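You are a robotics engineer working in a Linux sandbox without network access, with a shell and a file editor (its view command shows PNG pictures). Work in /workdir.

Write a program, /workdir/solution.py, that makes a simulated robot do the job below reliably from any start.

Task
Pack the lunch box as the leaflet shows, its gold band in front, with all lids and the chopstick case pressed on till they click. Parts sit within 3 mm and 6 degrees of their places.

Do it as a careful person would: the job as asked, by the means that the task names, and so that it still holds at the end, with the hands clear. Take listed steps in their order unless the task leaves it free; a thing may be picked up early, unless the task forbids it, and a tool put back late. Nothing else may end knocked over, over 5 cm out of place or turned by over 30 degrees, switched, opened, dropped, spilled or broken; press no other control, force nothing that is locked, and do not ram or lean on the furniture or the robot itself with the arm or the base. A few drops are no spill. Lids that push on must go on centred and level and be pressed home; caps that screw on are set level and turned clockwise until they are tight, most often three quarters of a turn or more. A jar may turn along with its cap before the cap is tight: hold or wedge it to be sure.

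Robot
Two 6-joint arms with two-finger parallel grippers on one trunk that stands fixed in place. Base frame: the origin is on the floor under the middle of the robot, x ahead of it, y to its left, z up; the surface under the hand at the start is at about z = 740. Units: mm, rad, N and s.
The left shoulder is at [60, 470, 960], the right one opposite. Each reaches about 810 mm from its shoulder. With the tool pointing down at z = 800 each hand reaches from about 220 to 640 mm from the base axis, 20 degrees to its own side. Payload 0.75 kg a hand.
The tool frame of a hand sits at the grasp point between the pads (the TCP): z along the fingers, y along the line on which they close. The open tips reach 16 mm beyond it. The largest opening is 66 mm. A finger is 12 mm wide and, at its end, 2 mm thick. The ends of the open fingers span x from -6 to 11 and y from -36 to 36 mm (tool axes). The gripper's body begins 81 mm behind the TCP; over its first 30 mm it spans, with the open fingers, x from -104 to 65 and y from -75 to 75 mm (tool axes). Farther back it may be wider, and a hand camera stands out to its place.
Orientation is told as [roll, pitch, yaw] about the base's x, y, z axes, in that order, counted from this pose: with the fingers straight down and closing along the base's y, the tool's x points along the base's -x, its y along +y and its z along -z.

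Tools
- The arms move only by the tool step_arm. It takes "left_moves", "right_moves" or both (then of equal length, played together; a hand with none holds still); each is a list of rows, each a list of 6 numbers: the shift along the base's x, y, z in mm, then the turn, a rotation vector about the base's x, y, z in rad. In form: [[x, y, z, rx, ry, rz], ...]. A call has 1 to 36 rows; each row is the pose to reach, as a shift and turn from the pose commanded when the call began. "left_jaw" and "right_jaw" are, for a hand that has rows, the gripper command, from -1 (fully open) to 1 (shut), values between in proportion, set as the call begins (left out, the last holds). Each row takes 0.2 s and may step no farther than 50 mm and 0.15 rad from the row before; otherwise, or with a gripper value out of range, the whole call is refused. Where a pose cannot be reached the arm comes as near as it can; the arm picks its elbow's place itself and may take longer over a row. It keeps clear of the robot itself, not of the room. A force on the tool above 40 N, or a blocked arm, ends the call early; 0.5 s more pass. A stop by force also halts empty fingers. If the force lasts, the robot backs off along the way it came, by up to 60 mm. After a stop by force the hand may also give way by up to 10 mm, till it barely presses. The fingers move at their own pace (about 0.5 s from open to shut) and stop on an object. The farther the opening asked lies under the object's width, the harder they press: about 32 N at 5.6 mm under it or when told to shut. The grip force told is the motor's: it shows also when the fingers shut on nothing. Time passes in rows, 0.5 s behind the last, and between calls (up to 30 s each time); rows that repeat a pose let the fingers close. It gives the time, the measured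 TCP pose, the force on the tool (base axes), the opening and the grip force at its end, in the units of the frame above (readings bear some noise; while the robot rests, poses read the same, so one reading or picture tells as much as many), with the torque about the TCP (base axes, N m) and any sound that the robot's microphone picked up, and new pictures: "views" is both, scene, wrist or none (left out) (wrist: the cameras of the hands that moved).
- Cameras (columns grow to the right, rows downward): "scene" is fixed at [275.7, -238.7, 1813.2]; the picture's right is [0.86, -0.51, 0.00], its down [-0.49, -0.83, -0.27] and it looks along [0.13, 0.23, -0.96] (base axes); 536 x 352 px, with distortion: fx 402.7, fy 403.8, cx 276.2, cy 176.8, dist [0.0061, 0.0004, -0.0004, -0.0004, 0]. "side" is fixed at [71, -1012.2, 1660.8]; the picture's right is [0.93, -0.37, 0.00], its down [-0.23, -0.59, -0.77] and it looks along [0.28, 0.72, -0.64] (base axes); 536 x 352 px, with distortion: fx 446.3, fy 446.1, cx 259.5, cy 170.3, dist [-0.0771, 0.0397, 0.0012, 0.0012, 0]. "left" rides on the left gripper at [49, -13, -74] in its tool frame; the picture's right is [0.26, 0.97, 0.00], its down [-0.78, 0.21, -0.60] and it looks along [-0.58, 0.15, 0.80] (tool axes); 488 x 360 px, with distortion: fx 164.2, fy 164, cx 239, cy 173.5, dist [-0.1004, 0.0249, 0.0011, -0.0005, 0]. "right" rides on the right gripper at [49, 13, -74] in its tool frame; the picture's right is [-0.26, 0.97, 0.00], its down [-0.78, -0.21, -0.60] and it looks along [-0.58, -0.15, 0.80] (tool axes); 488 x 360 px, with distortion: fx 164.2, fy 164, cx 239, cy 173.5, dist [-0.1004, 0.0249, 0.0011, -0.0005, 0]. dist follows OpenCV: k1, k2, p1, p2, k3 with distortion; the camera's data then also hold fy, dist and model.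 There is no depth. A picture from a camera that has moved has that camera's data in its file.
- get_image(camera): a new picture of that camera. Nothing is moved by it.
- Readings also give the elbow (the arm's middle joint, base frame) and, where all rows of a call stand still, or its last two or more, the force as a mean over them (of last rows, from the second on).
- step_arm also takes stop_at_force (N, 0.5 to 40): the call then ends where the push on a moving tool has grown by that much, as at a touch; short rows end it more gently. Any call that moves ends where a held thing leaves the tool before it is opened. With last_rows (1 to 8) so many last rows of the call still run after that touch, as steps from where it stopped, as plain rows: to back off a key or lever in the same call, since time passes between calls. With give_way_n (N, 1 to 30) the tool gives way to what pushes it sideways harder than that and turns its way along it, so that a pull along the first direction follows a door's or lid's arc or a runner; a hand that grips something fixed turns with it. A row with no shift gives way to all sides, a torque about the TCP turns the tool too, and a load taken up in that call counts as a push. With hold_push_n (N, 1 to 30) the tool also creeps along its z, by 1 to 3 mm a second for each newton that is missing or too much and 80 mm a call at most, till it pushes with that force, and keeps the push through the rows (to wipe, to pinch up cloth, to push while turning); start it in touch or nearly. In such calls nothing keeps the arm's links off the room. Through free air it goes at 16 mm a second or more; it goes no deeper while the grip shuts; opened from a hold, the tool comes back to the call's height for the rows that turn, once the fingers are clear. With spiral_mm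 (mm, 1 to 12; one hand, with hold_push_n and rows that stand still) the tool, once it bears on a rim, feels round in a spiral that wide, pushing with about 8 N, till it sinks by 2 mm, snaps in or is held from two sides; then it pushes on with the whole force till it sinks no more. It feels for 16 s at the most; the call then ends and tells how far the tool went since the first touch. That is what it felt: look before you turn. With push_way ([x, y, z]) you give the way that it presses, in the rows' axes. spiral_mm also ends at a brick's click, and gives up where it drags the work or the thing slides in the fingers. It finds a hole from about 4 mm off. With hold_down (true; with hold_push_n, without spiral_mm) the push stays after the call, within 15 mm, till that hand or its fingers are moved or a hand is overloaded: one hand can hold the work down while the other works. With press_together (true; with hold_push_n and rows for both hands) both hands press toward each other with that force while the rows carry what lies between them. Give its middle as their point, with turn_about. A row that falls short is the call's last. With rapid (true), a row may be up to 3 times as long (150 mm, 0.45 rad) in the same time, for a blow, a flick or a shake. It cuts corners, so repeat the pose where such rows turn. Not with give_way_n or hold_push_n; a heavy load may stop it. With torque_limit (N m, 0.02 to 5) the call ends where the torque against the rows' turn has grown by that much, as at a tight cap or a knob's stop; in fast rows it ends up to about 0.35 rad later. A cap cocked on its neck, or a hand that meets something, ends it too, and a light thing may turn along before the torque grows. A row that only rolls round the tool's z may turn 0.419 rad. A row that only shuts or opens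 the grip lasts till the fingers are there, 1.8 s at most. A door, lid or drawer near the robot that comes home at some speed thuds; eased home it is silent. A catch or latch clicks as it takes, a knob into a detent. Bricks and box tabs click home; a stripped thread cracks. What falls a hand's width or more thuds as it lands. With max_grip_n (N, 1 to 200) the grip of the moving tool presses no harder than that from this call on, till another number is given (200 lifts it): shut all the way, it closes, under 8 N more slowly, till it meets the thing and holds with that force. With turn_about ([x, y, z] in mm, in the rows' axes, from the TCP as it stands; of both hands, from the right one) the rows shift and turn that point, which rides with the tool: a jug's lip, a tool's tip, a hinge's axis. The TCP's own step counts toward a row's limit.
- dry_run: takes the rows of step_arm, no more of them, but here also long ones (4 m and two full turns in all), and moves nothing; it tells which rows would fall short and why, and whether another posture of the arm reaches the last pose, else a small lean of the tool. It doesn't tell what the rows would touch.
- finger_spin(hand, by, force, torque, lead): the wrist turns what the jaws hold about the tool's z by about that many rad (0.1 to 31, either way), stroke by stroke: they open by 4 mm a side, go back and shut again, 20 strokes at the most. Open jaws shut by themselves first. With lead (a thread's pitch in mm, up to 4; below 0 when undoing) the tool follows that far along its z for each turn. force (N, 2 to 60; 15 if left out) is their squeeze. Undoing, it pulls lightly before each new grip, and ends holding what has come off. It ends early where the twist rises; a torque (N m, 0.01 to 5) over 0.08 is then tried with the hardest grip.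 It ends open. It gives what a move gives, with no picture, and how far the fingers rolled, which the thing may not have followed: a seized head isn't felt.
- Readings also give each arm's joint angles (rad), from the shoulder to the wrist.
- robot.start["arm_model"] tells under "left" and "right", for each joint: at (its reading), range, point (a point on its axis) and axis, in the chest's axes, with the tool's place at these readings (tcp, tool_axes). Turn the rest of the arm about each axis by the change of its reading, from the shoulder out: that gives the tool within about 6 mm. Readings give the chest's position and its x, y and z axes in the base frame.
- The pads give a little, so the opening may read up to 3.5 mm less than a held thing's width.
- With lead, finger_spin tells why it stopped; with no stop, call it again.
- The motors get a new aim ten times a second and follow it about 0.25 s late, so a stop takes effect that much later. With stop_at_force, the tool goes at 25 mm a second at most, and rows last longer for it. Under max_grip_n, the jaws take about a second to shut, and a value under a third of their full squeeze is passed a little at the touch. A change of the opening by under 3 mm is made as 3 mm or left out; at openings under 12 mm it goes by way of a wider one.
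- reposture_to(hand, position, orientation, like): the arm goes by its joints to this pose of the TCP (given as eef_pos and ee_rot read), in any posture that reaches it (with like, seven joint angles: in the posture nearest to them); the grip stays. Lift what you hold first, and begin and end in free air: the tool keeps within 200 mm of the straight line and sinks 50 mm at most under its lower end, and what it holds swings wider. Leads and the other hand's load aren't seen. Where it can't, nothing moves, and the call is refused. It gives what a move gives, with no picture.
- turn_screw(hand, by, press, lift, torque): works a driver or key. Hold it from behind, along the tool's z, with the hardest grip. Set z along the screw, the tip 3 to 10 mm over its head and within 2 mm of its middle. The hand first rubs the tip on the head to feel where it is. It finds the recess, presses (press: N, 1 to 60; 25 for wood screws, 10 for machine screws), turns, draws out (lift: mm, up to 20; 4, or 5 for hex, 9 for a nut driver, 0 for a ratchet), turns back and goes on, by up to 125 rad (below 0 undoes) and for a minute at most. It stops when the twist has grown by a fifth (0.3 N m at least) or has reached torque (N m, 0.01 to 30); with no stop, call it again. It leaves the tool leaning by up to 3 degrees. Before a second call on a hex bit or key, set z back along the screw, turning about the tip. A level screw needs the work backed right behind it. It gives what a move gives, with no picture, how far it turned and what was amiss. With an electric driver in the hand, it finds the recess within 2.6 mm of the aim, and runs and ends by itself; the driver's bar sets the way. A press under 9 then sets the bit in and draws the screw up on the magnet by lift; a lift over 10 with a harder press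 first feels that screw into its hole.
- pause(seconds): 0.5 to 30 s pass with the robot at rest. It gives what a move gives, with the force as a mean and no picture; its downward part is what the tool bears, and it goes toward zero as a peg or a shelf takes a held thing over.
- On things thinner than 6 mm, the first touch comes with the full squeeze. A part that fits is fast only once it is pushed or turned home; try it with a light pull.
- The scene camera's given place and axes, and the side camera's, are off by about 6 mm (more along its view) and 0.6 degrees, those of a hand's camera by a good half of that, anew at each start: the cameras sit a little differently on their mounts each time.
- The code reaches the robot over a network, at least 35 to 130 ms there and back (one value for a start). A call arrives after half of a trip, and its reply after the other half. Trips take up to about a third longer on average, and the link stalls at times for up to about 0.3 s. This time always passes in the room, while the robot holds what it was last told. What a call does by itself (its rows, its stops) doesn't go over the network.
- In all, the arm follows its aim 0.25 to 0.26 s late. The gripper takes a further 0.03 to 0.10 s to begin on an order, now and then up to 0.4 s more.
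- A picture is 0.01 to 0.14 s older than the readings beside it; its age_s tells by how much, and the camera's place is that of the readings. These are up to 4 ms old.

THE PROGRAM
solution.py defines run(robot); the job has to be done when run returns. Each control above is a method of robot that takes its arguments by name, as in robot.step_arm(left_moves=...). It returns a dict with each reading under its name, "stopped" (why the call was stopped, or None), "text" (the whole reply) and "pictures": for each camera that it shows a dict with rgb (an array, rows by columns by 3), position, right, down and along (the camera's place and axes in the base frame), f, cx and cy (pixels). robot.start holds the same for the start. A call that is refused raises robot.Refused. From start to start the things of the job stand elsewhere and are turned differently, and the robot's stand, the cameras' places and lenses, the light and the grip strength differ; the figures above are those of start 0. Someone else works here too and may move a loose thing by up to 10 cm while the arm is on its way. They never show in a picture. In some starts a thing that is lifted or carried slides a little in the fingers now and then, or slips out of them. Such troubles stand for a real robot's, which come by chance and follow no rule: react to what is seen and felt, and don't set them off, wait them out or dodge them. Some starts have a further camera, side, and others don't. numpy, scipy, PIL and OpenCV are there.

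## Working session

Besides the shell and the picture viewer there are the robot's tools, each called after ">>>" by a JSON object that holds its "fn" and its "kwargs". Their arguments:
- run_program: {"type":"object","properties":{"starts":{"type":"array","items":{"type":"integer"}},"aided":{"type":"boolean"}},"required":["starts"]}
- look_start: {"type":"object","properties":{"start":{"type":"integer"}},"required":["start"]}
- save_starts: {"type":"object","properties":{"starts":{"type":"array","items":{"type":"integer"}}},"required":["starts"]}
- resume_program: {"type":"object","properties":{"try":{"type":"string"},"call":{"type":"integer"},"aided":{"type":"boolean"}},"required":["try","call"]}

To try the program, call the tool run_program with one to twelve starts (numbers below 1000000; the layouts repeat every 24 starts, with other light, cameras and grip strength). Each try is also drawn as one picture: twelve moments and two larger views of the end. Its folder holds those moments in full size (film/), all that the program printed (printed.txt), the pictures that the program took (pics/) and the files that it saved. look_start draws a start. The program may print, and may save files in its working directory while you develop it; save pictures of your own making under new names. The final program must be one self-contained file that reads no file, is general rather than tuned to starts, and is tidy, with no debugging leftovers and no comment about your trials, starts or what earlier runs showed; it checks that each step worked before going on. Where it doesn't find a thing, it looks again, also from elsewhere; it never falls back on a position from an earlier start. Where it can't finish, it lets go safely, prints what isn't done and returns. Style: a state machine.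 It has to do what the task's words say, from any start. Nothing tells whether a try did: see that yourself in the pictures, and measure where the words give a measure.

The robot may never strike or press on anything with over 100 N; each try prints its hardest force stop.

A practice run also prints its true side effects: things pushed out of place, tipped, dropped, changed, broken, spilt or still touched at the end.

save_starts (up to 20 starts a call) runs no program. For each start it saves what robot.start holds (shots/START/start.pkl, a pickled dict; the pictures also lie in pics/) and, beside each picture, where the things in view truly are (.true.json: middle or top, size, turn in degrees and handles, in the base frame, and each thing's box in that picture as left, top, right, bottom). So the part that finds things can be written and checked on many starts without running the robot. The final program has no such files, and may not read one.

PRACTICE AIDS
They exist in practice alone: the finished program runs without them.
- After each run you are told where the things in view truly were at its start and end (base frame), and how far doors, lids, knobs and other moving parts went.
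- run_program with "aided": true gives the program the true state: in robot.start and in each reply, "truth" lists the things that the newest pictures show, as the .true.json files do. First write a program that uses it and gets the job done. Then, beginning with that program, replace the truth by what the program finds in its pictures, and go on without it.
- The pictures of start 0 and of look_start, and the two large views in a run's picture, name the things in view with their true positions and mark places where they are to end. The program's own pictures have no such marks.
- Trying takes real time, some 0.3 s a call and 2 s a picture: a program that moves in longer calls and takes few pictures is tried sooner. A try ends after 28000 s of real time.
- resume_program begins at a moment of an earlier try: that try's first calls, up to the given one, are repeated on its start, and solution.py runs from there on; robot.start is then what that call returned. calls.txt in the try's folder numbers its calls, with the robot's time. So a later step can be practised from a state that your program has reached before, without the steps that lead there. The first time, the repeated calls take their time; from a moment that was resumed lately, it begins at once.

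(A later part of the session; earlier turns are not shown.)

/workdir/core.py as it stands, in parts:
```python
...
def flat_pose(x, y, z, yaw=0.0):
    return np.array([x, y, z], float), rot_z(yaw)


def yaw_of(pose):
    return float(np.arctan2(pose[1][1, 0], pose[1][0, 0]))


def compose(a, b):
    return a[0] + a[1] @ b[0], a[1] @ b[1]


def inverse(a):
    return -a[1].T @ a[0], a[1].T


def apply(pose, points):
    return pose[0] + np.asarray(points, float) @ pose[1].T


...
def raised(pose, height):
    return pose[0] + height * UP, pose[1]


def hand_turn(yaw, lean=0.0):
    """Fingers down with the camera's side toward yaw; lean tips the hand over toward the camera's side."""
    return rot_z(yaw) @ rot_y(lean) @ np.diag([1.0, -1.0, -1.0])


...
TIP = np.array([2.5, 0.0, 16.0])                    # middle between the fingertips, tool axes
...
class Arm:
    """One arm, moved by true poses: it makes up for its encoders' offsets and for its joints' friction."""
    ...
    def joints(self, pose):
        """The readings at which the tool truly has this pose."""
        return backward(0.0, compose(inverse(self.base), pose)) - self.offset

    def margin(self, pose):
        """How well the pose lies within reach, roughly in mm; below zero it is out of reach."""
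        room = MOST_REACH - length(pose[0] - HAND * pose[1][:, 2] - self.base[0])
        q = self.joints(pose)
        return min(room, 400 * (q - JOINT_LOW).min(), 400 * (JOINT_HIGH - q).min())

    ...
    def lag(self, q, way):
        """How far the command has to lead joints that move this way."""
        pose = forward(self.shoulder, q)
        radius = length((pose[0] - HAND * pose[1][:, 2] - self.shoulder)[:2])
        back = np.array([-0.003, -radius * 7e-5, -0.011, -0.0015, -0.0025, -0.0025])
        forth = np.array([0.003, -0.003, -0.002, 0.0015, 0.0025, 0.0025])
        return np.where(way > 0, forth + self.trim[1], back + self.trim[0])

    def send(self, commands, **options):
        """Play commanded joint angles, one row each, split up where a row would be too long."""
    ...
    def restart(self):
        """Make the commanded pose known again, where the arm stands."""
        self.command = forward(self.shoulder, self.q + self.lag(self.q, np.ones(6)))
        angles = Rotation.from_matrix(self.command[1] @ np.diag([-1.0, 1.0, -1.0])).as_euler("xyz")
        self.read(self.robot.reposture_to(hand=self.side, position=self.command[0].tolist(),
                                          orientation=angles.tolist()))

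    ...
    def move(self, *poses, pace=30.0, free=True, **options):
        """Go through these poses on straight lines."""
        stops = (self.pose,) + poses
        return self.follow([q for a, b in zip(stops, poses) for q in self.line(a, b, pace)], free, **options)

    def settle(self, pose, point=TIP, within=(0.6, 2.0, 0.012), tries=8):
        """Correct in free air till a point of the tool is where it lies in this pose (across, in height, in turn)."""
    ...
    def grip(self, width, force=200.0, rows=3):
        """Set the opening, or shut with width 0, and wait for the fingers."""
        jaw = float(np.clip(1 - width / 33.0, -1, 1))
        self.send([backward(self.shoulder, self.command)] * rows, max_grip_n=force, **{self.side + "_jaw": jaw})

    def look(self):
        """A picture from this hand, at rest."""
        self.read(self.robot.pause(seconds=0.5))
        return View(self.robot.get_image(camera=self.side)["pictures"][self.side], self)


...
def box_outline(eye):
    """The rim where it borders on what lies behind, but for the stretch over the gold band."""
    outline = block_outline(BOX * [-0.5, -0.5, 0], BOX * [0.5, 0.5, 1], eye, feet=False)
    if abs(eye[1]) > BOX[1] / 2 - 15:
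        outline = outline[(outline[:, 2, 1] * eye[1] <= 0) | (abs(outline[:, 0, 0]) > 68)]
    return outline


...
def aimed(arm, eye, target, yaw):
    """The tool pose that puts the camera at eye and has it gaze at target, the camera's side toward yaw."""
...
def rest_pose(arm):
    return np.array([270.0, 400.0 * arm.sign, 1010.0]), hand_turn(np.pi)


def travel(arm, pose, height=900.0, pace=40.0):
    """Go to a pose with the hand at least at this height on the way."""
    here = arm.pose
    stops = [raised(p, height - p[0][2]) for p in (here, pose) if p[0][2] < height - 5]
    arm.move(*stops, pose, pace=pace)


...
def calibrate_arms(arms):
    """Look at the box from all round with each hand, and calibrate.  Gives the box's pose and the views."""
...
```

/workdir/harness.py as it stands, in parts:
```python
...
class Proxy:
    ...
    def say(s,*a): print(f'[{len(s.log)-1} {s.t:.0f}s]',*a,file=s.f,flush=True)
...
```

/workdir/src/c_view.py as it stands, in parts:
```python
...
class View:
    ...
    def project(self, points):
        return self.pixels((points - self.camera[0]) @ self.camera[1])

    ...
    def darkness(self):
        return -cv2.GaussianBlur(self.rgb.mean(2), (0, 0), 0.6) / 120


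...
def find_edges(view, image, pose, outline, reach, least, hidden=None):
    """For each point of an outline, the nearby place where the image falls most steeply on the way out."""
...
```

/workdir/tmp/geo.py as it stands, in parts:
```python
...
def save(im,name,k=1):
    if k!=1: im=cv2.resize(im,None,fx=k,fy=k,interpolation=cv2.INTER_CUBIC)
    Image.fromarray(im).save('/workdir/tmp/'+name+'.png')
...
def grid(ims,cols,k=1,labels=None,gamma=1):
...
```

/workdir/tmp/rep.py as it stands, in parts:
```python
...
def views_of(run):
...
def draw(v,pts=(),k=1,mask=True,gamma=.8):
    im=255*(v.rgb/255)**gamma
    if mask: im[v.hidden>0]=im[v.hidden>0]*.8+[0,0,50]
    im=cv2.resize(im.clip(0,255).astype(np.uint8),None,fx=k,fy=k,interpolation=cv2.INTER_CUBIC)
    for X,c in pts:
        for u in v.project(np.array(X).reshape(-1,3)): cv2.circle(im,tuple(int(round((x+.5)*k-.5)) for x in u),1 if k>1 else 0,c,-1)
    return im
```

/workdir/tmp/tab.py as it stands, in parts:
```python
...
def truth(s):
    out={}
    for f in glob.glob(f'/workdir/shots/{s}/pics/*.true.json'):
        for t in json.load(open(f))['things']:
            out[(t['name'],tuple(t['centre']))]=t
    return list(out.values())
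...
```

```bash
cd /workdir; cat harness.py tmp/rep.py tmp/tab.py solution.py src/build.sh; ls tmp; ls tries 2>/dev/null || ls -d */
```

```text
import pickle, traceback, numpy as np, builtins
np.set_printoptions(suppress=True,precision=1,linewidth=170)
class Proxy:
    def __init__(s,robot):
        s._r=robot; s.start=robot.start; s.Refused=robot.Refused; s.log=[('start',None,robot.start)]; s.f=open('dbg.txt','w'); s.extra={}; s.t=0
    def __getattr__(s,n):
        f=getattr(s._r,n)
        def g(**k):
            r=f(**k); s.log.append((n,k,r)); s.t=r.get('time_s',s.t)
            if r.get('stopped'): s.say('STOPPED',r['stopped'])
            for key in r:
                if 'reach' in key or 'sound' in key or 'heard' in key: s.say('KEY',key,r[key])
            return r
        return g
    def say(s,*a): print(f'[{len(s.log)-1} {s.t:.0f}s]',*a,file=s.f,flush=True)
def wrap(fn):
    def run(robot):
        p=Proxy(robot); builtins.say=p.say; builtins.extra=p.extra
        try: fn(p)
        except Exception: traceback.print_exc(file=p.f); print(traceback.format_exc()[-900:])
        pickle.dump(p.log,open('log.pkl','wb')); pickle.dump(p.extra,open('extra.pkl','wb')); p.f.close()
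    return run
"replay helpers: Views from logs"
import sys; sys.path.insert(0,'/workdir')
import pickle, numpy as np, cv2
import core as C
from geo import save, grid, load
np.set_printoptions(suppress=True,precision=2,linewidth=170)
class Fake:
    def __init__(s,start): s.start=start
def arms_of(start): return {h:C.Arm(Fake(start),h) for h in ('left','right')}
def views_of(run):
    L=pickle.load(open(f'/workdir/runs/{run}/log.pkl','rb')); A=arms_of(L[0][2]); V=[]
    try:
        X=pickle.load(open(f'/workdir/runs/{run}/extra.pkl','rb'))
        for a,c in zip(A.values(),X['cal']):
            a.offset,a.mount=c[:2]
            if len(c)>2: a.base=c[2]
        A['left'].X=X
    except (FileNotFoundError,KeyError): pass
    for i,e in enumerate(L):
        r=e[2]
        if 'left_eef_pos' in r:
            for a in A.values(): a.read(r)
        for c,p in (r.get('pictures') or {}).items():
            if c in A: v=C.View(p,A[c]); v.i=i; V.append(v)
    return L,A,V
def draw(v,pts=(),k=1,mask=True,gamma=.8):
    im=255*(v.rgb/255)**gamma
    if mask: im[v.hidden>0]=im[v.hidden>0]*.8+[0,0,50]
    im=cv2.resize(im.clip(0,255).astype(np.uint8),None,fx=k,fy=k,interpolation=cv2.INTER_CUBIC)
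    for X,c in pts:
        for u in v.project(np.array(X).reshape(-1,3)): cv2.circle(im,tuple(int(round((x+.5)*k-.5)) for x in u),1 if k>1 else 0,c,-1)
    return im
import json,glob
def truth(s):
    out={}
    for f in glob.glob(f'/workdir/shots/{s}/pics/*.true.json'):
        for t in json.load(open(f))['things']:
            out[(t['name'],tuple(t['centre']))]=t
    return list(out.values())
if __name__=='__main__':
  names=sorted({t['name'] for s in range(24) for t in truth(s)})
  for n in names:
    print(n)
    for s in range(24):
        print('  ',s,[ (tuple(int(x) for x in t['centre']),t['yaw'],tuple(int(x) for x in t['size'])) for t in truth(s) if t['name']==n])
import sys; sys.path.insert(0,'/workdir')
from core import *
import harness
@harness.wrap
def run(robot):
    arms=[Arm(robot,'left'),Arm(robot,'right')]
    for a in arms: a.restart(); travel(a,rest_pose(a))
    box,views=calibrate_arms(arms)
    say(box[0],np.degrees(yaw_of(box)),[a.offset*1000 for a in arms])
    extra['cal']=[(a.offset,a.mount) for a in arms]; extra['box']=box
    for a,T in zip(arms,([(300,80),(330,290),(520,270)],[(300,-130),(300,-400),(540,-330)])):
        for t in T:
            travel(a,view_pose(a,np.r_[t,740.],340,back=40)); a.look()
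        for k in range(4):
            p=(np.array([330+10*k,a.sign*(40+50*k),880.]),hand_turn(np.pi/2*a.sign)); a.move(raised(p,30),p); e=difference(a.pose,p); n=len(robot.log); ok=a.settle(p); say(e*[1,1,1,1e3,1e3,1e3],ok,len(robot.log)-n,difference(a.pose,p)*[1,1,1,1e3,1e3,1e3])
        say(a.trim*1000)
        travel(a,rest_pose(a))
#!/bin/sh
cd /workdir/src; cat [a-z]_*.py > ../core.py
a.png
b.png
c.png
c8.npy
d.png
e1.pkl
e1.py
e2.pkl
e2.py
e3.py
e3b.py
e3c.py
e4.py
e5.py
e6.py
e7.py
e_008_start33_left.png
e_008_start33_right.png
e_008_start9_left.png
e_008_start9_right.png
f5.py
fing.py
fitleaf.py
geo.py
j1.py
j2.py
leaf.py
m0.png
m1.png
m1.py
m2.png
mont.py
pan2.png
pan3.png
pan4.png
pan6.png
pan7.png
pan8.png
pl.py
rep.py
stack.py
t1.py
t2.py
t3.pkl
t3.py
tab.py
vis.py
__pycache__/
pics/
runs/
shots/
src/
start0/
tmp/
```

View /workdir/start0/pics/000_scene.png

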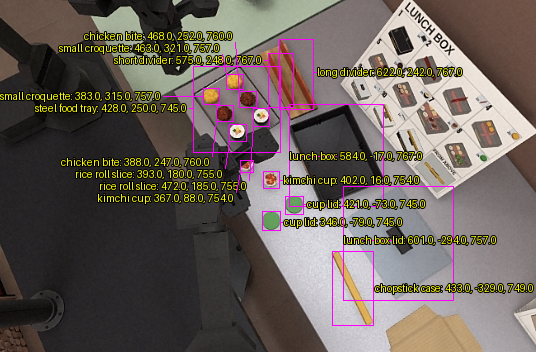

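```bash
cd /workdir; cat tmp/t2.py; cat tmp/geo.py; python3 - <<'E'
import sys; sys.path.insert(0,'tmp')
from tab import truth
for s in (0,23):
    for t in truth(s): print(s,{k:v for k,v in t.items() if k not in('box',)})
E
```

```text
from rep import *
import sys
from tab import truth
orig=C.least_squares
def ls(f,x0,**k):
    r=orig(f,x0,**k)
    if ls.n%3==2: print(' nfev',r.nfev,'cost',round(r.cost,1),np.linalg.norm(r.fun[:-36].reshape(-1,6),axis=1))
    ls.n+=1
    return r
ls.n=0; C.least_squares=ls
for run in sys.argv[1:]:
    L,A,V=views_of(run); X=A['left'].X; arms=list(A.values()); t=[t for t in truth(int(run.split('start')[1])%24) if t['name']=='lunch box'][0]
    W=[v for v in V if v.i<len(L)][3:23]; N=arms_of(L[0][2])
    for h,a in A.items(): a.offset=np.zeros(6); a.mount=N[h].mount
    for v in W: v.update()
    box=C.solve_calibration(arms,W,C.nudged(X['box'],np.array([15,-10,0,0,0,.05])))
    print(run,box[0][:2]-t['centre'][:2],C.wrap(np.degrees(C.yaw_of(box))-t['yaw'],180),[(a.offset*1000,a.base[0]-a.shoulder) for a in arms])
    X['cal']=[(a.offset,a.mount,a.base) for a in arms]; X['box']=box; pickle.dump(X,open(f'../runs/{run}/extra.pkl','wb'))
ims=[]
for v in W:
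    f=C.fit_box(v,box,[5,5,4,.02,.02,.02]); print(C.difference(f.pose,box)*[1,1,1,1e3,1e3,1e3],round(f.support,2),f.count)
    ims.append(draw(v,[(C.apply(box,C.box_outline(C.apply(C.inverse(box),v.camera[0]))[:,0]),(0,255,0))],k=1.3,mask=False)[:260,130:510])
save(grid(ims,5),'a')
import numpy as np, cv2, pickle
from PIL import Image
def K(p): return np.array([[p['f'],0,p['cx']],[0,p.get('fy',p['f']),p['cy']],[0,0,1.]])
def RC(p): return np.array([p['right'],p['down'],p['along']]).T
def ray(p,uv):
    n=cv2.undistortPointsIter(np.array(uv,float).reshape(-1,1,2),K(p),np.array(p['dist'],float),None,None,(3,50,1e-8)).reshape(-1,2)
    d=np.c_[n,np.ones(len(n))]@RC(p).T
    return d/np.linalg.norm(d,axis=1)[:,None]
def onz(p,uv,z):
    d=ray(p,uv); o=np.array(p['position']); return o+d*((z-o[2])/d[:,2])[:,None]
def tri(obs):
    A=np.zeros((3,3));b=np.zeros(3)
    for p,uv in obs:
        d=ray(p,[uv])[0]; M=np.eye(3)-np.outer(d,d); A+=M; b+=M@p['position']
    return np.linalg.solve(A,b)
def load(s): return pickle.load(open(f'/workdir/shots/{s}/start.pkl','rb'))
def save(im,name,k=1):
    if k!=1: im=cv2.resize(im,None,fx=k,fy=k,interpolation=cv2.INTER_CUBIC)
    Image.fromarray(im).save('/workdir/tmp/'+name+'.png')
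def logpics(run,cam=None):
    L=pickle.load(open(f'/workdir/runs/{run}/log.pkl','rb')); out=[]
    for i,(n,k,r,c) in enumerate(L):
        for c_,p in (r.get('pictures') or {}).items():
            if cam is None or c_ in cam: out.append((i,c_,p,r))
    return out
def grid(ims,cols,k=1,labels=None,gamma=1):
    out=[]
    for j,im in enumerate(ims):
        if gamma!=1: im=(255*(im/255.)**gamma).astype(np.uint8)
        if k!=1: im=cv2.resize(im,None,fx=k,fy=k,interpolation=cv2.INTER_CUBIC)
        im=np.ascontiguousarray(im).copy()
        if labels: cv2.putText(im,str(labels[j]),(5,18),0,.6,(255,255,0),2)
        out.append(im)
    H=max(i.shape[0] for i in out);W=max(i.shape[1] for i in out)
    out=[cv2.copyMakeBorder(i,0,H-i.shape[0],0,W-i.shape[1],0) for i in out]
    while len(out)%cols: out.append(np.zeros_like(out[0]))
    return np.vstack([np.hstack(out[i:i+cols]) for i in range(0,len(out),cols)])
0 {'name': 'lunch box', 'centre': [584.0, -17.0, 767.0], 'size': [228.0, 173.0, 54.0], 'yaw': -100.0, 'tilt': 0, 'foot_top_z': [740.0, 794.0]}
0 {'name': 'long divider', 'centre': [622.0, 242.0, 767.0], 'size': [218.0, 4.0, 46.0], 'yaw': -97.0, 'tilt': 0, 'foot_top_z': [744.0, 790.0]}
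0 {'name': 'short divider', 'centre': [575.0, 248.0, 767.0], 'size': [163.0, 4.0, 46.0], 'yaw': -97.0, 'tilt': 0, 'foot_top_z': [744.0, 790.0]}
0 {'name': 'small croquette', 'centre': [383.0, 315.0, 757.0], 'size': [45.0, 43.0, 26.0], 'yaw': -86.0, 'tilt': 0, 'foot_top_z': [744.0, 770.0]}
0 {'name': 'small croquette', 'centre': [463.0, 321.0, 757.0], 'size': [45.0, 43.0, 26.0], 'yaw': -86.0, 'tilt': 0, 'foot_top_z': [744.0, 770.0]}
0 {'name': 'chicken bite', 'centre': [388.0, 247.0, 760.0], 'size': [41.0, 41.0, 32.0], 'yaw': -86.0, 'tilt': 0, 'foot_top_z': [744.0, 776.0]}
0 {'name': 'chicken bite', 'centre': [468.0, 252.0, 760.0], 'size': [41.0, 41.0, 32.0], 'yaw': -86.0, 'tilt': 0, 'foot_top_z': [744.0, 776.0]}
0 {'name': 'rice roll slice', 'centre': [393.0, 180.0, 755.0], 'size': [44.0, 44.0, 23.0], 'yaw': -86.0, 'tilt': 0, 'foot_top_z': [744.0, 767.0]}
0 {'name': 'rice roll slice', 'centre': [472.0, 185.0, 755.0], 'size': [44.0, 44.0, 23.0], 'yaw': -86.0, 'tilt': 0, 'foot_top_z': [744.0, 767.0]}
0 {'name': 'kimchi cup', 'centre': [367.0, 88.0, 754.0], 'size': [41.0, 41.0, 28.0], 'yaw': -178.0, 'tilt': 0, 'foot_top_z': [740.0, 768.0]}
0 {'name': 'kimchi cup', 'centre': [402.0, 16.0, 754.0], 'size': [41.0, 41.0, 28.0], 'yaw': 44.0, 'tilt': 0, 'foot_top_z': [740.0, 768.0]}
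0 {'name': 'cup lid', 'centre': [421.0, -73.0, 745.0], 'size': [47.0, 47.0, 10.0], 'yaw': -17.0, 'tilt': 0, 'foot_top_z': [740.0, 750.0]}
0 {'name': 'cup lid', 'centre': [346.0, -79.0, 745.0], 'size': [47.0, 47.0, 10.0], 'yaw': -79.0, 'tilt': 0, 'foot_top_z': [740.0, 750.0]}
0 {'name': 'lunch box lid', 'centre': [601.0, -294.0, 757.0], 'size': [236.0, 181.0, 35.0], 'yaw': -90.0, 'tilt': 0, 'foot_top_z': [740.0, 775.0]}
0 {'name': 'chopstick case', 'centre': [433.0, -329.0, 749.0], 'size': [190.0, 18.0, 18.0], 'yaw': -97.0, 'tilt': 0, 'foot_top_z': [740.0, 758.0]}
0 {'name': 'steel food tray', 'centre': [428.0, 250.0, 745.0], 'size': [215.0, 165.0, 11.0], 'yaw': -86.0, 'tilt': 0, 'foot_top_z': [740.0, 751.0]}
23 {'name': 'lunch box', 'centre': [595.0, -36.0, 767.0], 'size': [228.0, 173.0, 54.0], 'yaw': -5.0, 'tilt': 0, 'foot_top_z': [740.0, 794.0]}
23 {'name': 'long divider', 'centre': [642.0, 230.0, 767.0], 'size': [218.0, 4.0, 46.0], 'yaw': -76.0, 'tilt': 0, 'foot_top_z': [744.0, 790.0]}
23 {'name': 'short divider', 'centre': [596.0, 219.0, 767.0], 'size': [163.0, 4.0, 46.0], 'yaw': -76.0, 'tilt': 0, 'foot_top_z': [744.0, 790.0]}
23 {'name': 'small croquette', 'centre': [402.0, 294.0, 757.0], 'size': [45.0, 43.0, 26.0], 'yaw': -96.0, 'tilt': 0, 'foot_top_z': [744.0, 770.0]}
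23 {'name': 'small croquette', 'centre': [481.0, 286.0, 757.0], 'size': [45.0, 43.0, 26.0], 'yaw': -96.0, 'tilt': 0, 'foot_top_z': [744.0, 770.0]}
23 {'name': 'chicken bite', 'centre': [395.0, 226.0, 760.0], 'size': [41.0, 41.0, 32.0], 'yaw': -96.0, 'tilt': 0, 'foot_top_z': [744.0, 776.0]}
23 {'name': 'chicken bite', 'centre': [474.0, 217.0, 760.0], 'size': [41.0, 41.0, 32.0], 'yaw': -96.0, 'tilt': 0, 'foot_top_z': [744.0, 776.0]}
23 {'name': 'rice roll slice', 'centre': [387.0, 159.0, 755.0], 'size': [44.0, 44.0, 23.0], 'yaw': -96.0, 'tilt': 0, 'foot_top_z': [744.0, 767.0]}
23 {'name': 'rice roll slice', 'centre': [466.0, 150.0, 755.0], 'size': [44.0, 44.0, 23.0], 'yaw': -96.0, 'tilt': 0, 'foot_top_z': [744.0, 767.0]}
23 {'name': 'kimchi cup', 'centre': [410.0, 57.0, 754.0], 'size': [41.0, 41.0, 28.0], 'yaw': 1.0, 'tilt': 0, 'foot_top_z': [740.0, 768.0]}
23 {'name': 'kimchi cup', 'centre': [409.0, -15.0, 754.0], 'size': [41.0, 41.0, 28.0], 'yaw': -69.0, 'tilt': 0, 'foot_top_z': [740.0, 768.0]}
23 {'name': 'cup lid', 'centre': [400.0, -83.0, 745.0], 'size': [47.0, 47.0, 10.0], 'yaw': -87.0, 'tilt': 0, 'foot_top_z': [740.0, 750.0]}
23 {'name': 'cup lid', 'centre': [399.0, -163.0, 745.0], 'size': [47.0, 47.0, 10.0], 'yaw': -109.0, 'tilt': 0, 'foot_top_z': [740.0, 750.0]}
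23 {'name': 'lunch box lid', 'centre': [597.0, -309.0, 757.0], 'size': [236.0, 181.0, 35.0], 'yaw': 180.0, 'tilt': 0, 'foot_top_z': [740.0, 775.0]}
23 {'name': 'chopstick case', 'centre': [415.0, -363.0, 749.0], 'size': [190.0, 18.0, 18.0], 'yaw': -89.0, 'tilt': 0, 'foot_top_z': [740.0, 758.0]}
23 {'name': 'steel food tray', 'centre': [434.0, 222.0, 745.0], 'size': [215.0, 165.0, 11.0], 'yaw': -96.0, 'tilt': 0, 'foot_top_z': [740.0, 751.0]}
```

```bash
cd /workdir/tmp; cat > t4.py <<'E'
from rep import *
import sys
for run in sys.argv[1:]:
    L,A,V=views_of(run); box=A['left'].X['box']; print(run)
    for v in V[3:23]:
        o=C.box_outline(C.apply(C.inverse(box),v.camera[0]))
        pts,n,t,_=C.find_edges(v,v.darkness(),box,o,5,.08)
        e=((t-v.project(C.apply(box,pts)))*n).sum(1)
        s=''
        for nm,m in (('+x',pts[:,0]>113.9),('-x',pts[:,0]<-113.9),('+y',pts[:,1]>86.4),('-y',pts[:,1]<-86.4)):
            if m.sum()>4:
                k=1 if 'x' in nm else 0; c=np.polyfit(pts[m,k]/100,e[m],1); s+=f' {nm} n{m.sum():2d} {np.median(e[m]):5.2f} sl{c[0]:5.2f} sd{np.std(e[m]-np.polyval(c,pts[m,k]/100)):4.2f} |'
            else: s+=' '*32+'|'
        print(v.arm.side[0],C.apply(C.inverse(box),v.camera[0]).astype(int),s)
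E
python3 t4.py 011_start23 011_start0
```

```text
011_start23
l [-175  167  396]  +x n34  0.11 sl 0.15 sd0.15 |                                |                                | -y n45 -0.06 sl-0.00 sd0.11 |
l [-172   76  338]  +x n34  0.01 sl-0.15 sd0.18 |                                | +y n18  0.04 sl-0.08 sd0.20 | -y n41 -0.04 sl-0.15 sd0.21 |
l [-77  99 309]  +x n27  0.96 sl 1.05 sd0.31 | -x n27 -0.18 sl-0.24 sd0.19 |                                | -y n31 -0.18 sl-0.23 sd0.11 |
l [-52 136 378]  +x n34 -0.59 sl-0.63 sd0.91 | -x n34 -0.05 sl-0.07 sd0.20 |                                | -y n45 -0.58 sl-0.02 sd0.13 |
l [-130  210  338]  +x n34  0.12 sl 0.00 sd0.12 |                                |                                | -y n44  0.05 sl-0.06 sd0.17 |
l [-246  141  406]  +x n34 -0.10 sl 0.05 sd0.21 |                                |                                | -y n45  0.03 sl 0.01 sd0.16 |
l [-102  165  276]  +x n34  0.13 sl-0.11 sd0.22 | -x n23 -0.27 sl 0.12 sd0.13 |                                | -y n45  0.43 sl-0.10 sd0.12 |
l [-94 205 349]  +x n34  1.37 sl 1.42 sd0.51 | -x n34 -0.31 sl-0.01 sd0.18 |                                | -y n36  0.13 sl 0.03 sd0.15 |
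l [-112   86  291]  +x n32 -0.51 sl-0.32 sd0.17 | -x n23  0.35 sl 0.27 sd0.35 | +y n14 -0.16 sl-0.26 sd0.89 | -y n45 -0.07 sl-0.01 sd0.15 |
l [-129   64  387]  +x n34  1.03 sl 1.45 sd0.14 |                                | +y n37 -0.09 sl 0.01 sd0.21 | -y n45 -0.29 sl 0.01 sd0.13 |
r [-135 -138  385]  +x n34  0.58 sl 0.72 sd0.15 |                                | +y n45 -0.33 sl 0.01 sd0.09 |                                |
r [ -57 -160  328]  +x n34 -1.03 sl-1.82 sd1.79 | -x n34  0.92 sl-0.35 sd0.22 | +y n45 -0.52 sl 0.24 sd0.23 |                                |
r [-68 -69 301]  +x n27  2.22 sl 1.62 sd0.64 | -x n23  0.89 sl-0.43 sd0.35 | +y n45 -0.15 sl 0.04 sd0.15 | -y n30 -0.15 sl 0.32 sd0.13 |
r [-95 -27 369]  +x n34  3.39 sl-1.82 sd1.98 | -x n30  0.33 sl-0.11 sd0.18 | +y n45 -0.27 sl 0.01 sd0.21 | -y n37 -0.01 sl 0.06 sd0.23 |
r [-189 -110  329]  +x n34  0.02 sl-0.01 sd0.15 |                                | +y n45  0.14 sl-0.10 sd0.16 |                                |
r [-148 -230  401]  +x n34  0.40 sl 0.49 sd0.15 |                                | +y n45 -0.14 sl 0.18 sd0.15 |                                |
r [-124  -67  270]  +x n34 -0.14 sl-0.05 sd0.21 |                                | +y n45  0.42 sl-0.28 sd0.11 | -y n37 -0.44 sl-0.06 sd0.23 |
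r [-150  -38  341]  +x n34 -0.49 sl 0.01 sd0.14 |                                | +y n41 -0.05 sl-0.27 sd0.16 | -y n45 -0.28 sl-0.10 sd0.15 |
r [-43 -73 293]  +x n28  2.55 sl-1.66 sd1.79 | -x n28  0.54 sl 0.37 sd0.25 | +y n36  0.10 sl 0.12 sd0.16 | -y n18 -0.07 sl-0.14 sd0.28 |
r [-25 -91 383]  +x n34 -0.57 sl-0.14 sd0.18 | -x n34  0.07 sl 0.21 sd0.15 | +y n45 -0.49 sl 0.28 sd0.18 |                                |
011_start0
l [120 185 388]                                 | -x n34 -0.15 sl-0.04 sd0.08 |                                | -y n45  0.17 sl 0.39 sd0.52 |
l [ 29 175 325]  +x n34  0.19 sl 0.09 sd0.19 | -x n33 -0.18 sl 0.48 sd0.16 |                                | -y n45  0.21 sl 0.20 sd0.40 |
l [ 56 103 291]  +x n30  0.32 sl 0.17 sd0.24 | -x n18  0.06 sl 0.17 sd0.20 |                                | -y n45 -0.09 sl 0.62 sd0.72 |
l [ 87  72 370]  +x n27  0.00 sl-0.08 sd0.20 | -x n34 -0.20 sl-0.03 sd0.20 | +y n18 -0.18 sl 0.10 sd0.19 | -y n45 -0.24 sl-0.12 sd0.13 |
l [176 161 322]                                 | -x n34  0.03 sl 0.00 sd0.15 |                                | -y n45 -0.20 sl 0.46 sd0.58 |
l [100 266 405]  +x n34 -0.29 sl 0.01 sd0.12 | -x n34  0.01 sl-0.03 sd0.27 |                                | -y n45  0.21 sl 0.28 sd0.37 |
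l [119 110 268]                                 | -x n32  0.35 sl 0.05 sd0.14 |                                | -y n45  0.34 sl 0.53 sd0.75 |
l [157 104 342]                                 | -x n34  0.23 sl-0.25 sd0.16 |                                | -y n45 -0.08 sl 0.04 sd0.17 |
l [ 35 114 294]  +x n10 -0.31 sl 2.42 sd1.05 | -x n34  0.24 sl-0.05 sd0.13 |                                | -y n36  0.04 sl-0.09 sd0.18 |
l [ 10 135 383]  +x n34  0.16 sl-0.07 sd0.21 | -x n34 -0.23 sl-0.09 sd0.14 |                                | -y n45 -0.12 sl-0.09 sd0.24 |
r [-144  135  394]  +x n34  0.08 sl 0.71 sd0.62 |                                |                                | -y n45  0.20 sl 0.40 sd0.49 |
r [-168   61  338]  +x n31  0.14 sl-0.20 sd0.11 |                                | +y n36  0.18 sl-0.43 sd0.16 | -y n45 -0.18 sl 0.39 sd0.64 |
r [-82  86 309]  +x n34  0.38 sl 0.61 sd0.70 | -x n16 -0.44 sl-0.82 sd0.15 |                                | -y n32 -0.13 sl 0.52 sd0.54 |
r [-45 119 379]  +x n34 -0.44 sl-0.02 sd0.10 | -x n30 -0.00 sl-0.15 sd0.17 |                                | -y n45 -0.50 sl 0.30 sd0.58 |
r [-135  207  337]  +x n30  0.17 sl-0.06 sd0.14 |                                |                                | -y n45  0.50 sl-0.15 sd0.58 |
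r [-258  143  408]  +x n34 -0.32 sl-0.15 sd0.16 |                                |                                | -y n45 -0.13 sl 0.22 sd0.35 |
r [-71 127 276]  +x n28  0.60 sl 0.26 sd0.37 | -x n28  0.07 sl 0.41 sd0.20 |                                | -y n45  0.67 sl-0.09 sd0.37 |
r [-56 160 348]  +x n34 -0.33 sl 3.22 sd2.02 | -x n34  0.12 sl 0.11 sd0.17 |                                | -y n45  0.02 sl 0.29 sd0.46 |
r [-77  46 297]  +x n20  0.57 sl 2.02 sd1.17 | -x n32 -0.00 sl 0.18 sd0.19 | +y n35  0.37 sl 0.13 sd0.15 | -y n41 -0.22 sl 0.29 sd0.64 |
r [-104   32  390]  +x n34 -0.05 sl 1.70 sd2.01 | -x n26 -0.26 sl-0.13 sd0.14 | +y n45  0.01 sl-0.10 sd0.15 | -y n39 -0.66 sl 0.10 sd0.16 |
```

```bash
cd /workdir; ls runs; ls runs/004_start10 runs/004_start10/pics | head -80
```

```text
004_start10
006_start58
008_start33
008_start9
010_start9
011_start0
011_start23
011_start9
runs/004_start10:
calls.txt
film
film.png
log.pkl
pics
printed.txt
solution.py

runs/004_start10/pics:
000_left.json
000_left.png
000_right.json
000_right.png
000_scene.json
000_scene.png
000_side.json
000_side.png
001_left.json
001_left.png
001_scene.json
001_scene.png
003_scene.json
003_scene.png
005_right.json
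005_right.png
006_right.json
006_right.png
007_right.json
007_right.png
009_right.json
009_right.png
012_right.json
012_right.png
015_right.json
015_right.png
017_right.json
017_right.png
020_right.json
020_right.png
024_right.json
024_right.png
026_right.json
026_right.png
031_left.json
031_left.png
033_left.json
033_left.png
036_left.json
036_left.png
038_left.json
038_left.png
041_left.json
041_left.png
```

```bash
cd /workdir/tmp; python3 - <<'E'
from geo import *
import glob
fs=sorted(glob.glob('../runs/004_start10/pics/0*_right.png')+glob.glob('../runs/004_start10/pics/0*_left.png'))[3:]
ims=[np.array(Image.open(f).convert('RGB'))[:270,60:420] for f in fs]
save(grid(ims,5,labels=[f[-13:-4] for f in fs],gamma=.6),'a')
E
```

```text
(no output)
```

View /workdir/tmp/a.png

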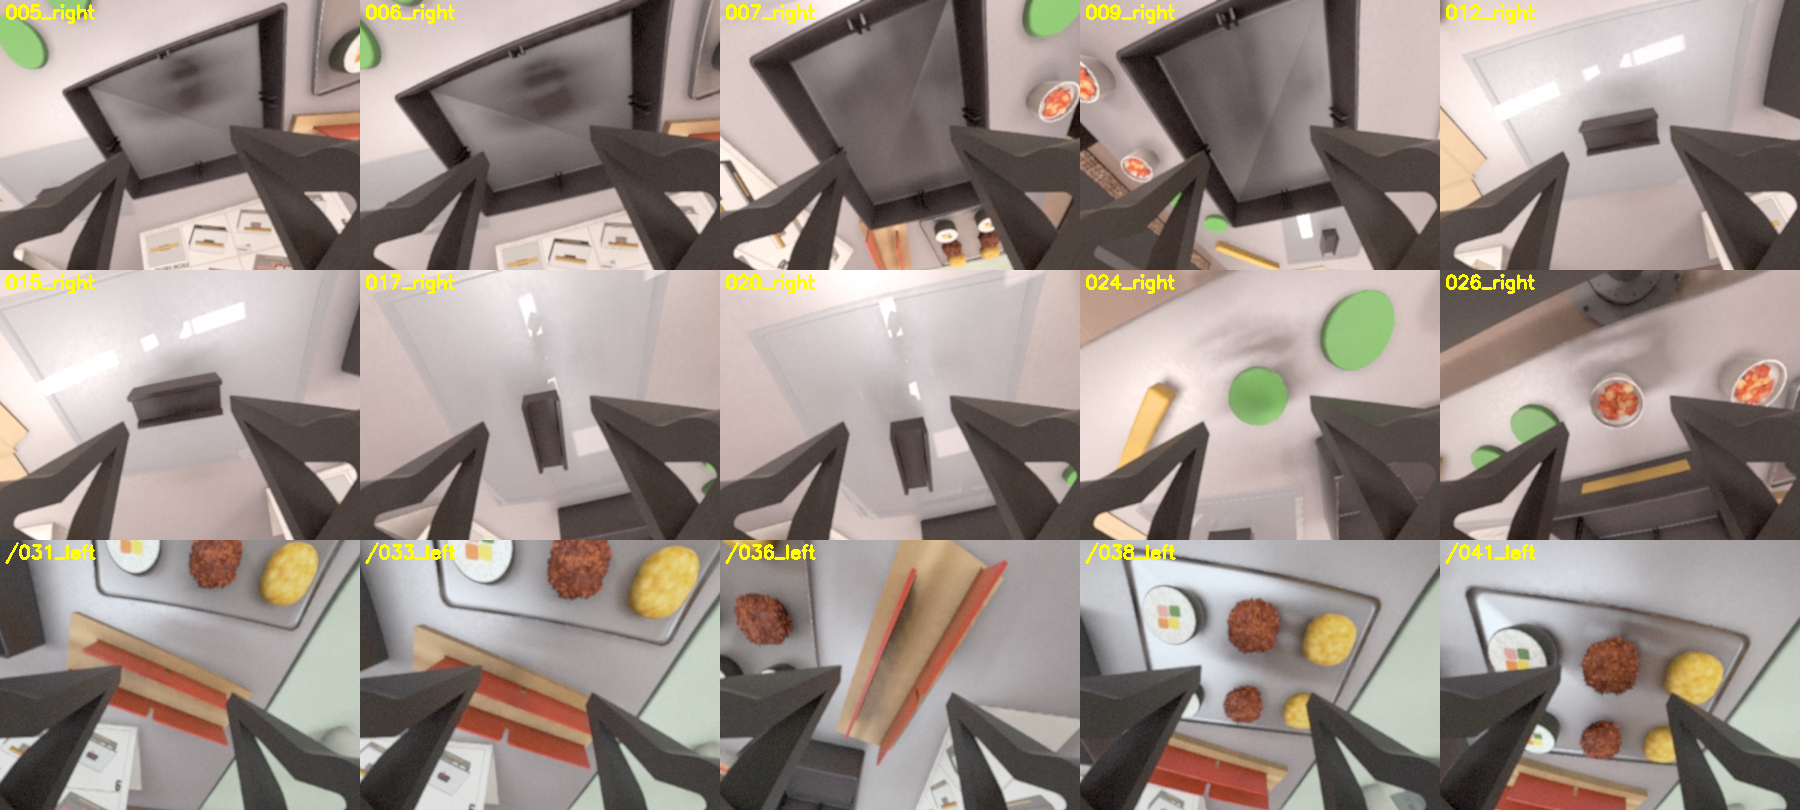

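```bash
cd /workdir/tmp; python3 - <<'E'
from tab import truth
for s in range(24):
    T=truth(s)
    def g(n): return ' '.join(f"{int(t['centre'][0])},{int(t['centre'][1])}"+(f",{int(t['yaw'])}" if n not in('kimchi cup','cup lid') else '') for t in T if t['name']==n)
    print(s,'|',' | '.join(k+' '+g(n) for k,n in (('B','lunch box'),('T','steel food tray'),('D','long divider'),('K','kimchi cup'),('L','cup lid'),('BL','lunch box lid'),('C','chopstick case'))))
E
cat m1.py | head -40
```

```text
0 | B 584,-17,-100 | T 428,250,-86 | D 622,242,-97 | K 367,88 402,16 | L 421,-73 346,-79 | BL 601,-294,-90 | C 433,-329,-97
1 | B 557,-67,-85 | T 448,200,-88 | D 630,204,-88 | K 402,34 392,-64 | L 349,-150 405,-224 | BL 631,-357,-68 | C 430,-382,71
2 | B 484,-141,-84 | T 373,158,-98 | D 604,158,-59 | K 657,-228 262,-293 | L 314,-133 338,-242 | BL 529,-424,-98 | C 342,-417,-90
3 | B 487,63,-86 | T 331,361,-86 | D 559,327,-87 | K 227,99 337,78 | L 310,-2 288,-74 | BL 505,-210,-96 | C 278,-210,-105
4 | B 497,-26,-84 | T 390,253,-87 | D 623,255,-94 | K 320,85 299,-277 | L 317,-51 315,-194 | BL 514,-308,-97 | C 370,-336,-86
5 | B 448,-130,-90 | T 349,113,-92 | D 580,155,-92 | K 297,-106 265,-364 | L 256,-182 263,-292 | BL 479,-360,1 | C 333,-425,-90
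6 | B 590,-92,-95 | T 437,179,-82 | D 653,161,-101 | K 449,9 437,-60 | L 422,-147 412,-242 | BL 566,-370,-90 | C 385,-382,-65
7 | B 462,-33,-92 | T 335,226,-99 | D 529,234,-95 | K 259,-22 297,53 | L 254,-103 330,-170 | BL 465,-289,-90 | C 286,-327,-75
8 | B 548,-34,-91 | T 349,251,-91 | D 611,241,-100 | K 382,-11 382,69 | L 299,-92 374,-140 | BL 538,-304,-82 | C 344,-352,-115
9 | B 448,20,-90 | T  | D 515,282,-82 | K 592,98 233,-200 | L 282,-30 298,-124 | BL 487,-251,-88 | C 317,-275,-77
10 | B 423,-122,-90 | T 355,157,-86 | D 552,129,-102 | K 267,-6 249,-112 | L 255,-197 279,-276 | BL 481,-387,-97 | C 298,-422,-58
11 | B 548,-22,-79 | T 431,243,-95 | D 636,250,-83 | K 357,-24 362,69 | L 343,-113 357,-189 | BL 581,-300,-102 | C 391,-340,-111
12 | B 514,-86,-90 | T 428,171,-83 | D 669,179,-90 | K 375,-31 344,-315 | L 373,-124 347,-215 | BL 564,-347,-94 | C 431,-370,-93
13 | B 470,73,-83 | T 334,334,-101 | D 564,338,-87 | K 313,103 226,52 | L 315,21 254,-90 | BL 485,-224,83 | C 283,-248,-124
14 | B 436,22,-86 | T  | D 538,286,-86 | K 288,125 224,97 | L 274,20 287,-108 | BL 545,-258,-94 | C 412,-278,-94
15 | B 448,-80,-90 | T 343,163,-88 | D 535,184,-87 | K 247,-334 279,-19 | L 251,-126 252,-227 | BL 475,-363,-88 | C 337,-357,-90
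16 | B 430,-135,-93 | T 312,159,-86 | D 530,159,-81 | K 595,-75 278,-391 | L 272,-161 253,-266 | BL 487,-415,-100 | C 341,-423,-88
17 | B 524,-34,-25 | T 386,251,-81 | D 642,242,-104 | K 342,-12 339,65 | L 333,-89 314,-212 | BL 541,-333,-104 | C 380,-347,-89
18 | B 531,-136,-93 | T 455,127,-88 | D 667,128,-89 | K 358,-94 348,-404 | L 382,-191 349,-292 | BL 572,-400,-82 | C 410,-411,-95
19 | B 561,-90,-97 | T 453,211,-95 | D 650,206,-91 | K 399,-25 327,19 | L 371,-119 417,-226 | BL 556,-368,-89 | C 418,-373,-101
20 | B 453,-66,-92 | T 337,202,-92 | D 523,199,-88 | K 280,9 311,-68 | L 285,-157 316,-226 | BL 478,-358,-79 | C 298,-377,-113
21 | B 449,-144,-89 | T 336,145,-97 | D 516,163,-89 | K 303,-68 226,-110 | L 306,-162 305,-273 | BL 473,-398,-90 | C 313,-413,-104
22 | B 562,-126,-94 | T 425,159,-83 | D 631,140,-80 | K 352,-110 418,-31 | L 423,-110 362,-231 | BL 571,-396,-82 | C 379,-426,-71
23 | B 595,-36,-5 | T 434,222,-96 | D 642,230,-76 | K 410,57 409,-15 | L 400,-83 399,-163 | BL 597,-309,180 | C 415,-363,-89
from geo import *
from vis import *
def rot(r): return Rot.from_euler('xyz',r).as_matrix()@np.diag([-1.,1,-1])
def mount(h):
    s=1 if h=='right' else -1
    return np.array([48.6,12.87*s,-74.1]),Rot.from_matrix(np.array([[-.2562*s,.9666,0],[-.7757,-.2055*s,-.5967],[-.5769,-.1528*s,.8024]]).T).as_matrix()
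cal={'left':np.array([-12.06,25.36-12,-7.73-15,57.98,41.39+1,-28.02,-6.07,0.16,4.55,-2.62,-4.83,-0.78]),'right':np.array([-6.48,1.7-1,23.28-16,14.05,-11.01-1,-2.69,-1.82,-1.8,2.13,-1.89,-5.03,0.13])}
def tool(h,r): return fk(h,ik(h,np.array(r[h+'_eef_pos']),rot(r[h+'_ee_rot']))+cal[h][:6]*1e-3)
ims=[];raw=[]
for k,(i,_,p,r) in enumerate(logpics('010_start9',('left',))[1:]):
    v=View(p); tp,tR=tool('left',r); cp,cR=mount('left'); v.p=tp+tR@(cp+cal['left'][6:9]); v.R=tR@expm(cal['left'][9:]*1e-3)@cR
    gp,gR=tool('right',r); a,z=np.meshgrid(np.arange(-70,70,.3),np.arange(-100,30,.3)); 
    X=np.stack([0*a,a,z],-1) if k<2 else np.stack([a,0*a,z],-1)
    uv=v.px(gp+X@gR.T).astype(np.float32); im=cv2.remap(v.rgb,uv[...,0],uv[...,1],cv2.INTER_CUBIC); im=(255*(im/255)**.55).astype(np.uint8)
    for g in range(-100,80,10):
        c=(0,0,255) if g==0 else (255,0,0)
        if -70<=g<70: im[::4,int((g+70)/.3)]=c
        if g<30: im[int((g+100)/.3),::4]=c
    ims.append(im); raw.append(v.rgb); print((v.p-gp)@gR)
save(grid(ims+raw,4),'a')
```

```bash
cd /workdir/tmp; cat > t5.py <<'E'
from rep import *
ims=[]
for run in ('011_start0','011_start9','011_start23'):
    L,A,V=views_of(run)
    for v in V[23:29]: ims.append(draw(v,mask=False,gamma=1)[:300,60:430])
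save(grid(ims,6,k=.85),'a')
E
python3 t5.py
```

```text
(no output)
```

View /workdir/tmp/a.png

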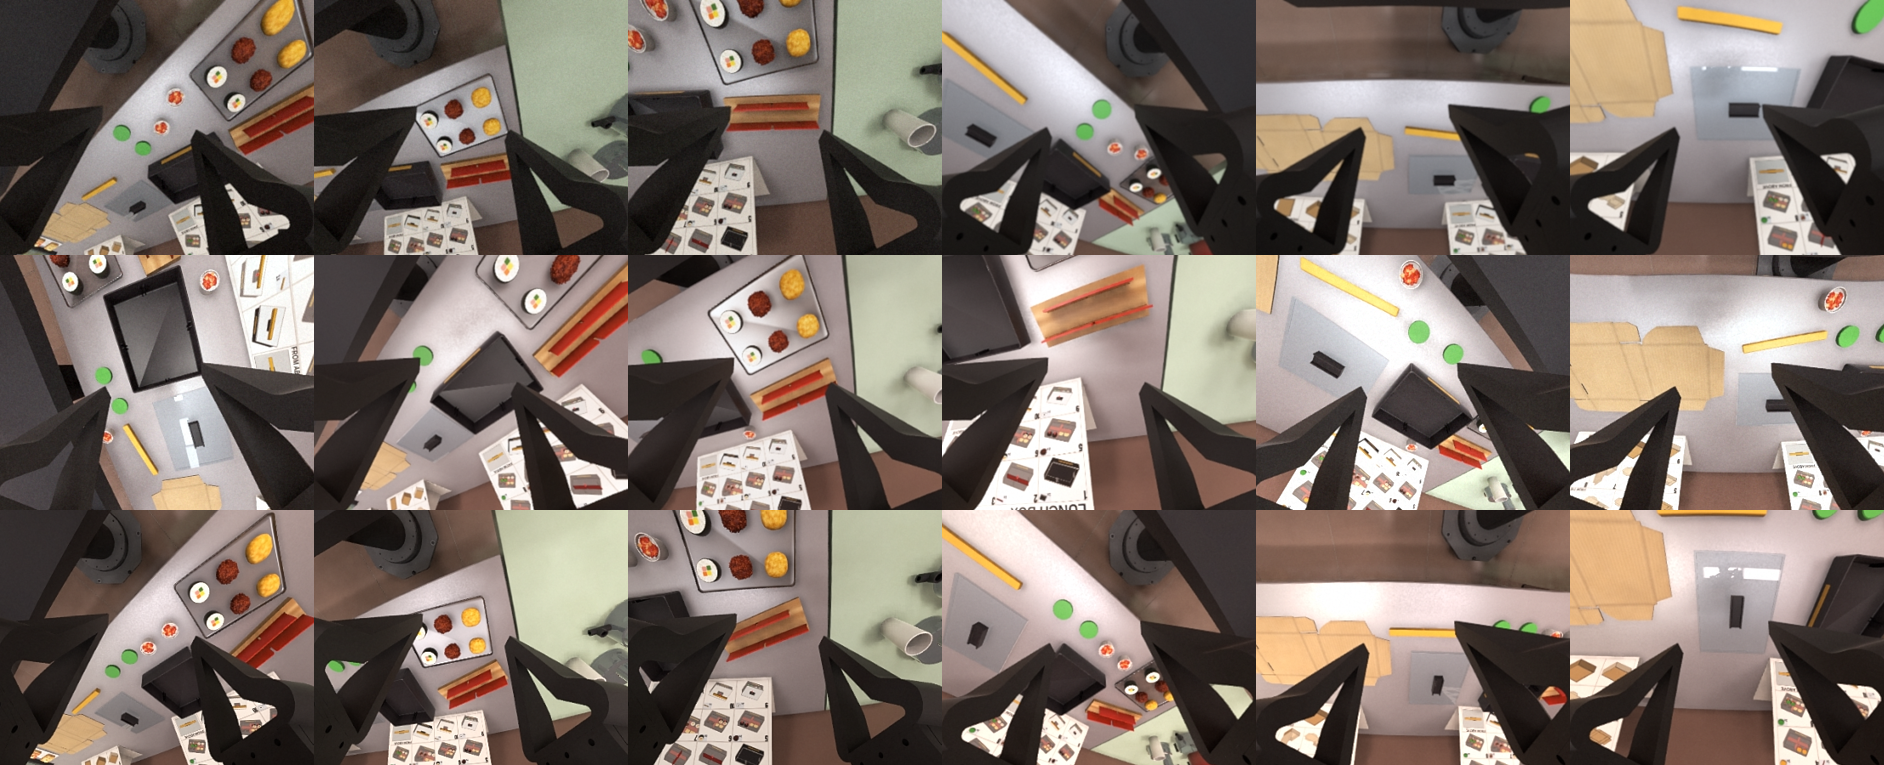

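```bash
cd /workdir; cat >> harness.py <<'E'
def truths(robot,name,reply=None):
    return [t for t in (reply or robot.start)['truth'] if t['name']==name]
E
cat > solution.py <<'E'
import sys; sys.path.insert(0,'/workdir')
from core import *
import harness
@harness.wrap
def run(robot):
    arms=[Arm(robot,'left'),Arm(robot,'right')]
    for a in arms: a.restart(); travel(a,rest_pose(a))
    box,views=calibrate_arms(arms)
    extra['cal']=[(a.offset,a.mount,a.base) for a in arms]; extra['box']=box
    d=np.r_[box[0][:2]-harness.truths(robot,'lunch box')[0]['centre'][:2],0]; say(d)
    P=lambda n,i=0: np.array(harness.truths(robot,n)[i]['centre'])+d
    L,R=arms
    def peek(a,target,dist,az,el,name):
        eye=target+dist*np.array([np.cos(el)*np.cos(az),np.cos(el)*np.sin(az),np.sin(el)])
        best=None
        for yaw in az+np.pi+np.array([0,.3,-.3,.7,-.7,1.2,-1.2,1.6,-1.6,2.2,-2.2,np.pi]):
            p=aimed(a,eye,target,yaw)
            low=min(apply(p,[[0,36,16],[0,-36,16],[-104,75,-81],[-104,-75,-81],[65,75,-81],[65,-75,-81]])[:,2])
            if a.margin(p)>5 and low>805: best=p; break
        if best is None: say('no',name); return
        travel(a,best); a.look(); say(name,np.round(np.degrees([az,el])))
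    b=box if box[1][1,0]<0 else compose(box,flat_pose(0,0,0,np.pi)); yb=yaw_of(b)
    for az,el in ((np.pi,1.0),(np.pi-.5,1.0),(np.pi+.5,1.0),(np.pi,1.35)):
        peek(L,apply(b,[0,82,45]),140,yb-np.pi/2+az-np.pi,el,'rib back')
    for az,el in ((0,1.0),(.5,1.1),(-.5,1.1),(0,1.4)):
        peek(L,apply(b,[110,0,45]),160,yb+np.pi+az,el,'rib right')
    for az,el in ((np.pi,.8),(np.pi-.5,.8),(np.pi,1.2)):
        peek(L,P('long divider'),190,az,el,'long')
    travel(L,rest_pose(L))
    for n,dist in (('lunch box lid',140),('cup lid',150),('kimchi cup',150),('chopstick case',170)):
        for az,el in ((np.pi,.75),(-np.pi/2,.75),(-2.3,.9),(-2.3,1.4)):
            peek(R,P(n),dist,az,el,n)
    # stiffness
    spot=np.array([P('chopstick case')[0],P('chopstick case')[1]-150,0])
    for a,spot in ((R,spot),):
        a.grip(0); p=(spot+[0,0,770.],hand_turn(np.pi)); travel(a,p); a.settle(p)
        q0=a.q.copy()
        for dz in (5,10,13,16,19,22,26,30,36,44,54,44,30,19,10):
            g=a.joints(raised(p,-dz)); a.send([g+a.lag(g,np.array([1,1,-1,1,1,1]))]*3)
            say(dz,apply(a.pose,TIP)-spot,a.force,(a.q-g)*1000,a.reply['right_wrist_torque'])
        a.move(raised(p,100))
E
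sh src/build.sh
```

```text
(no output)
```

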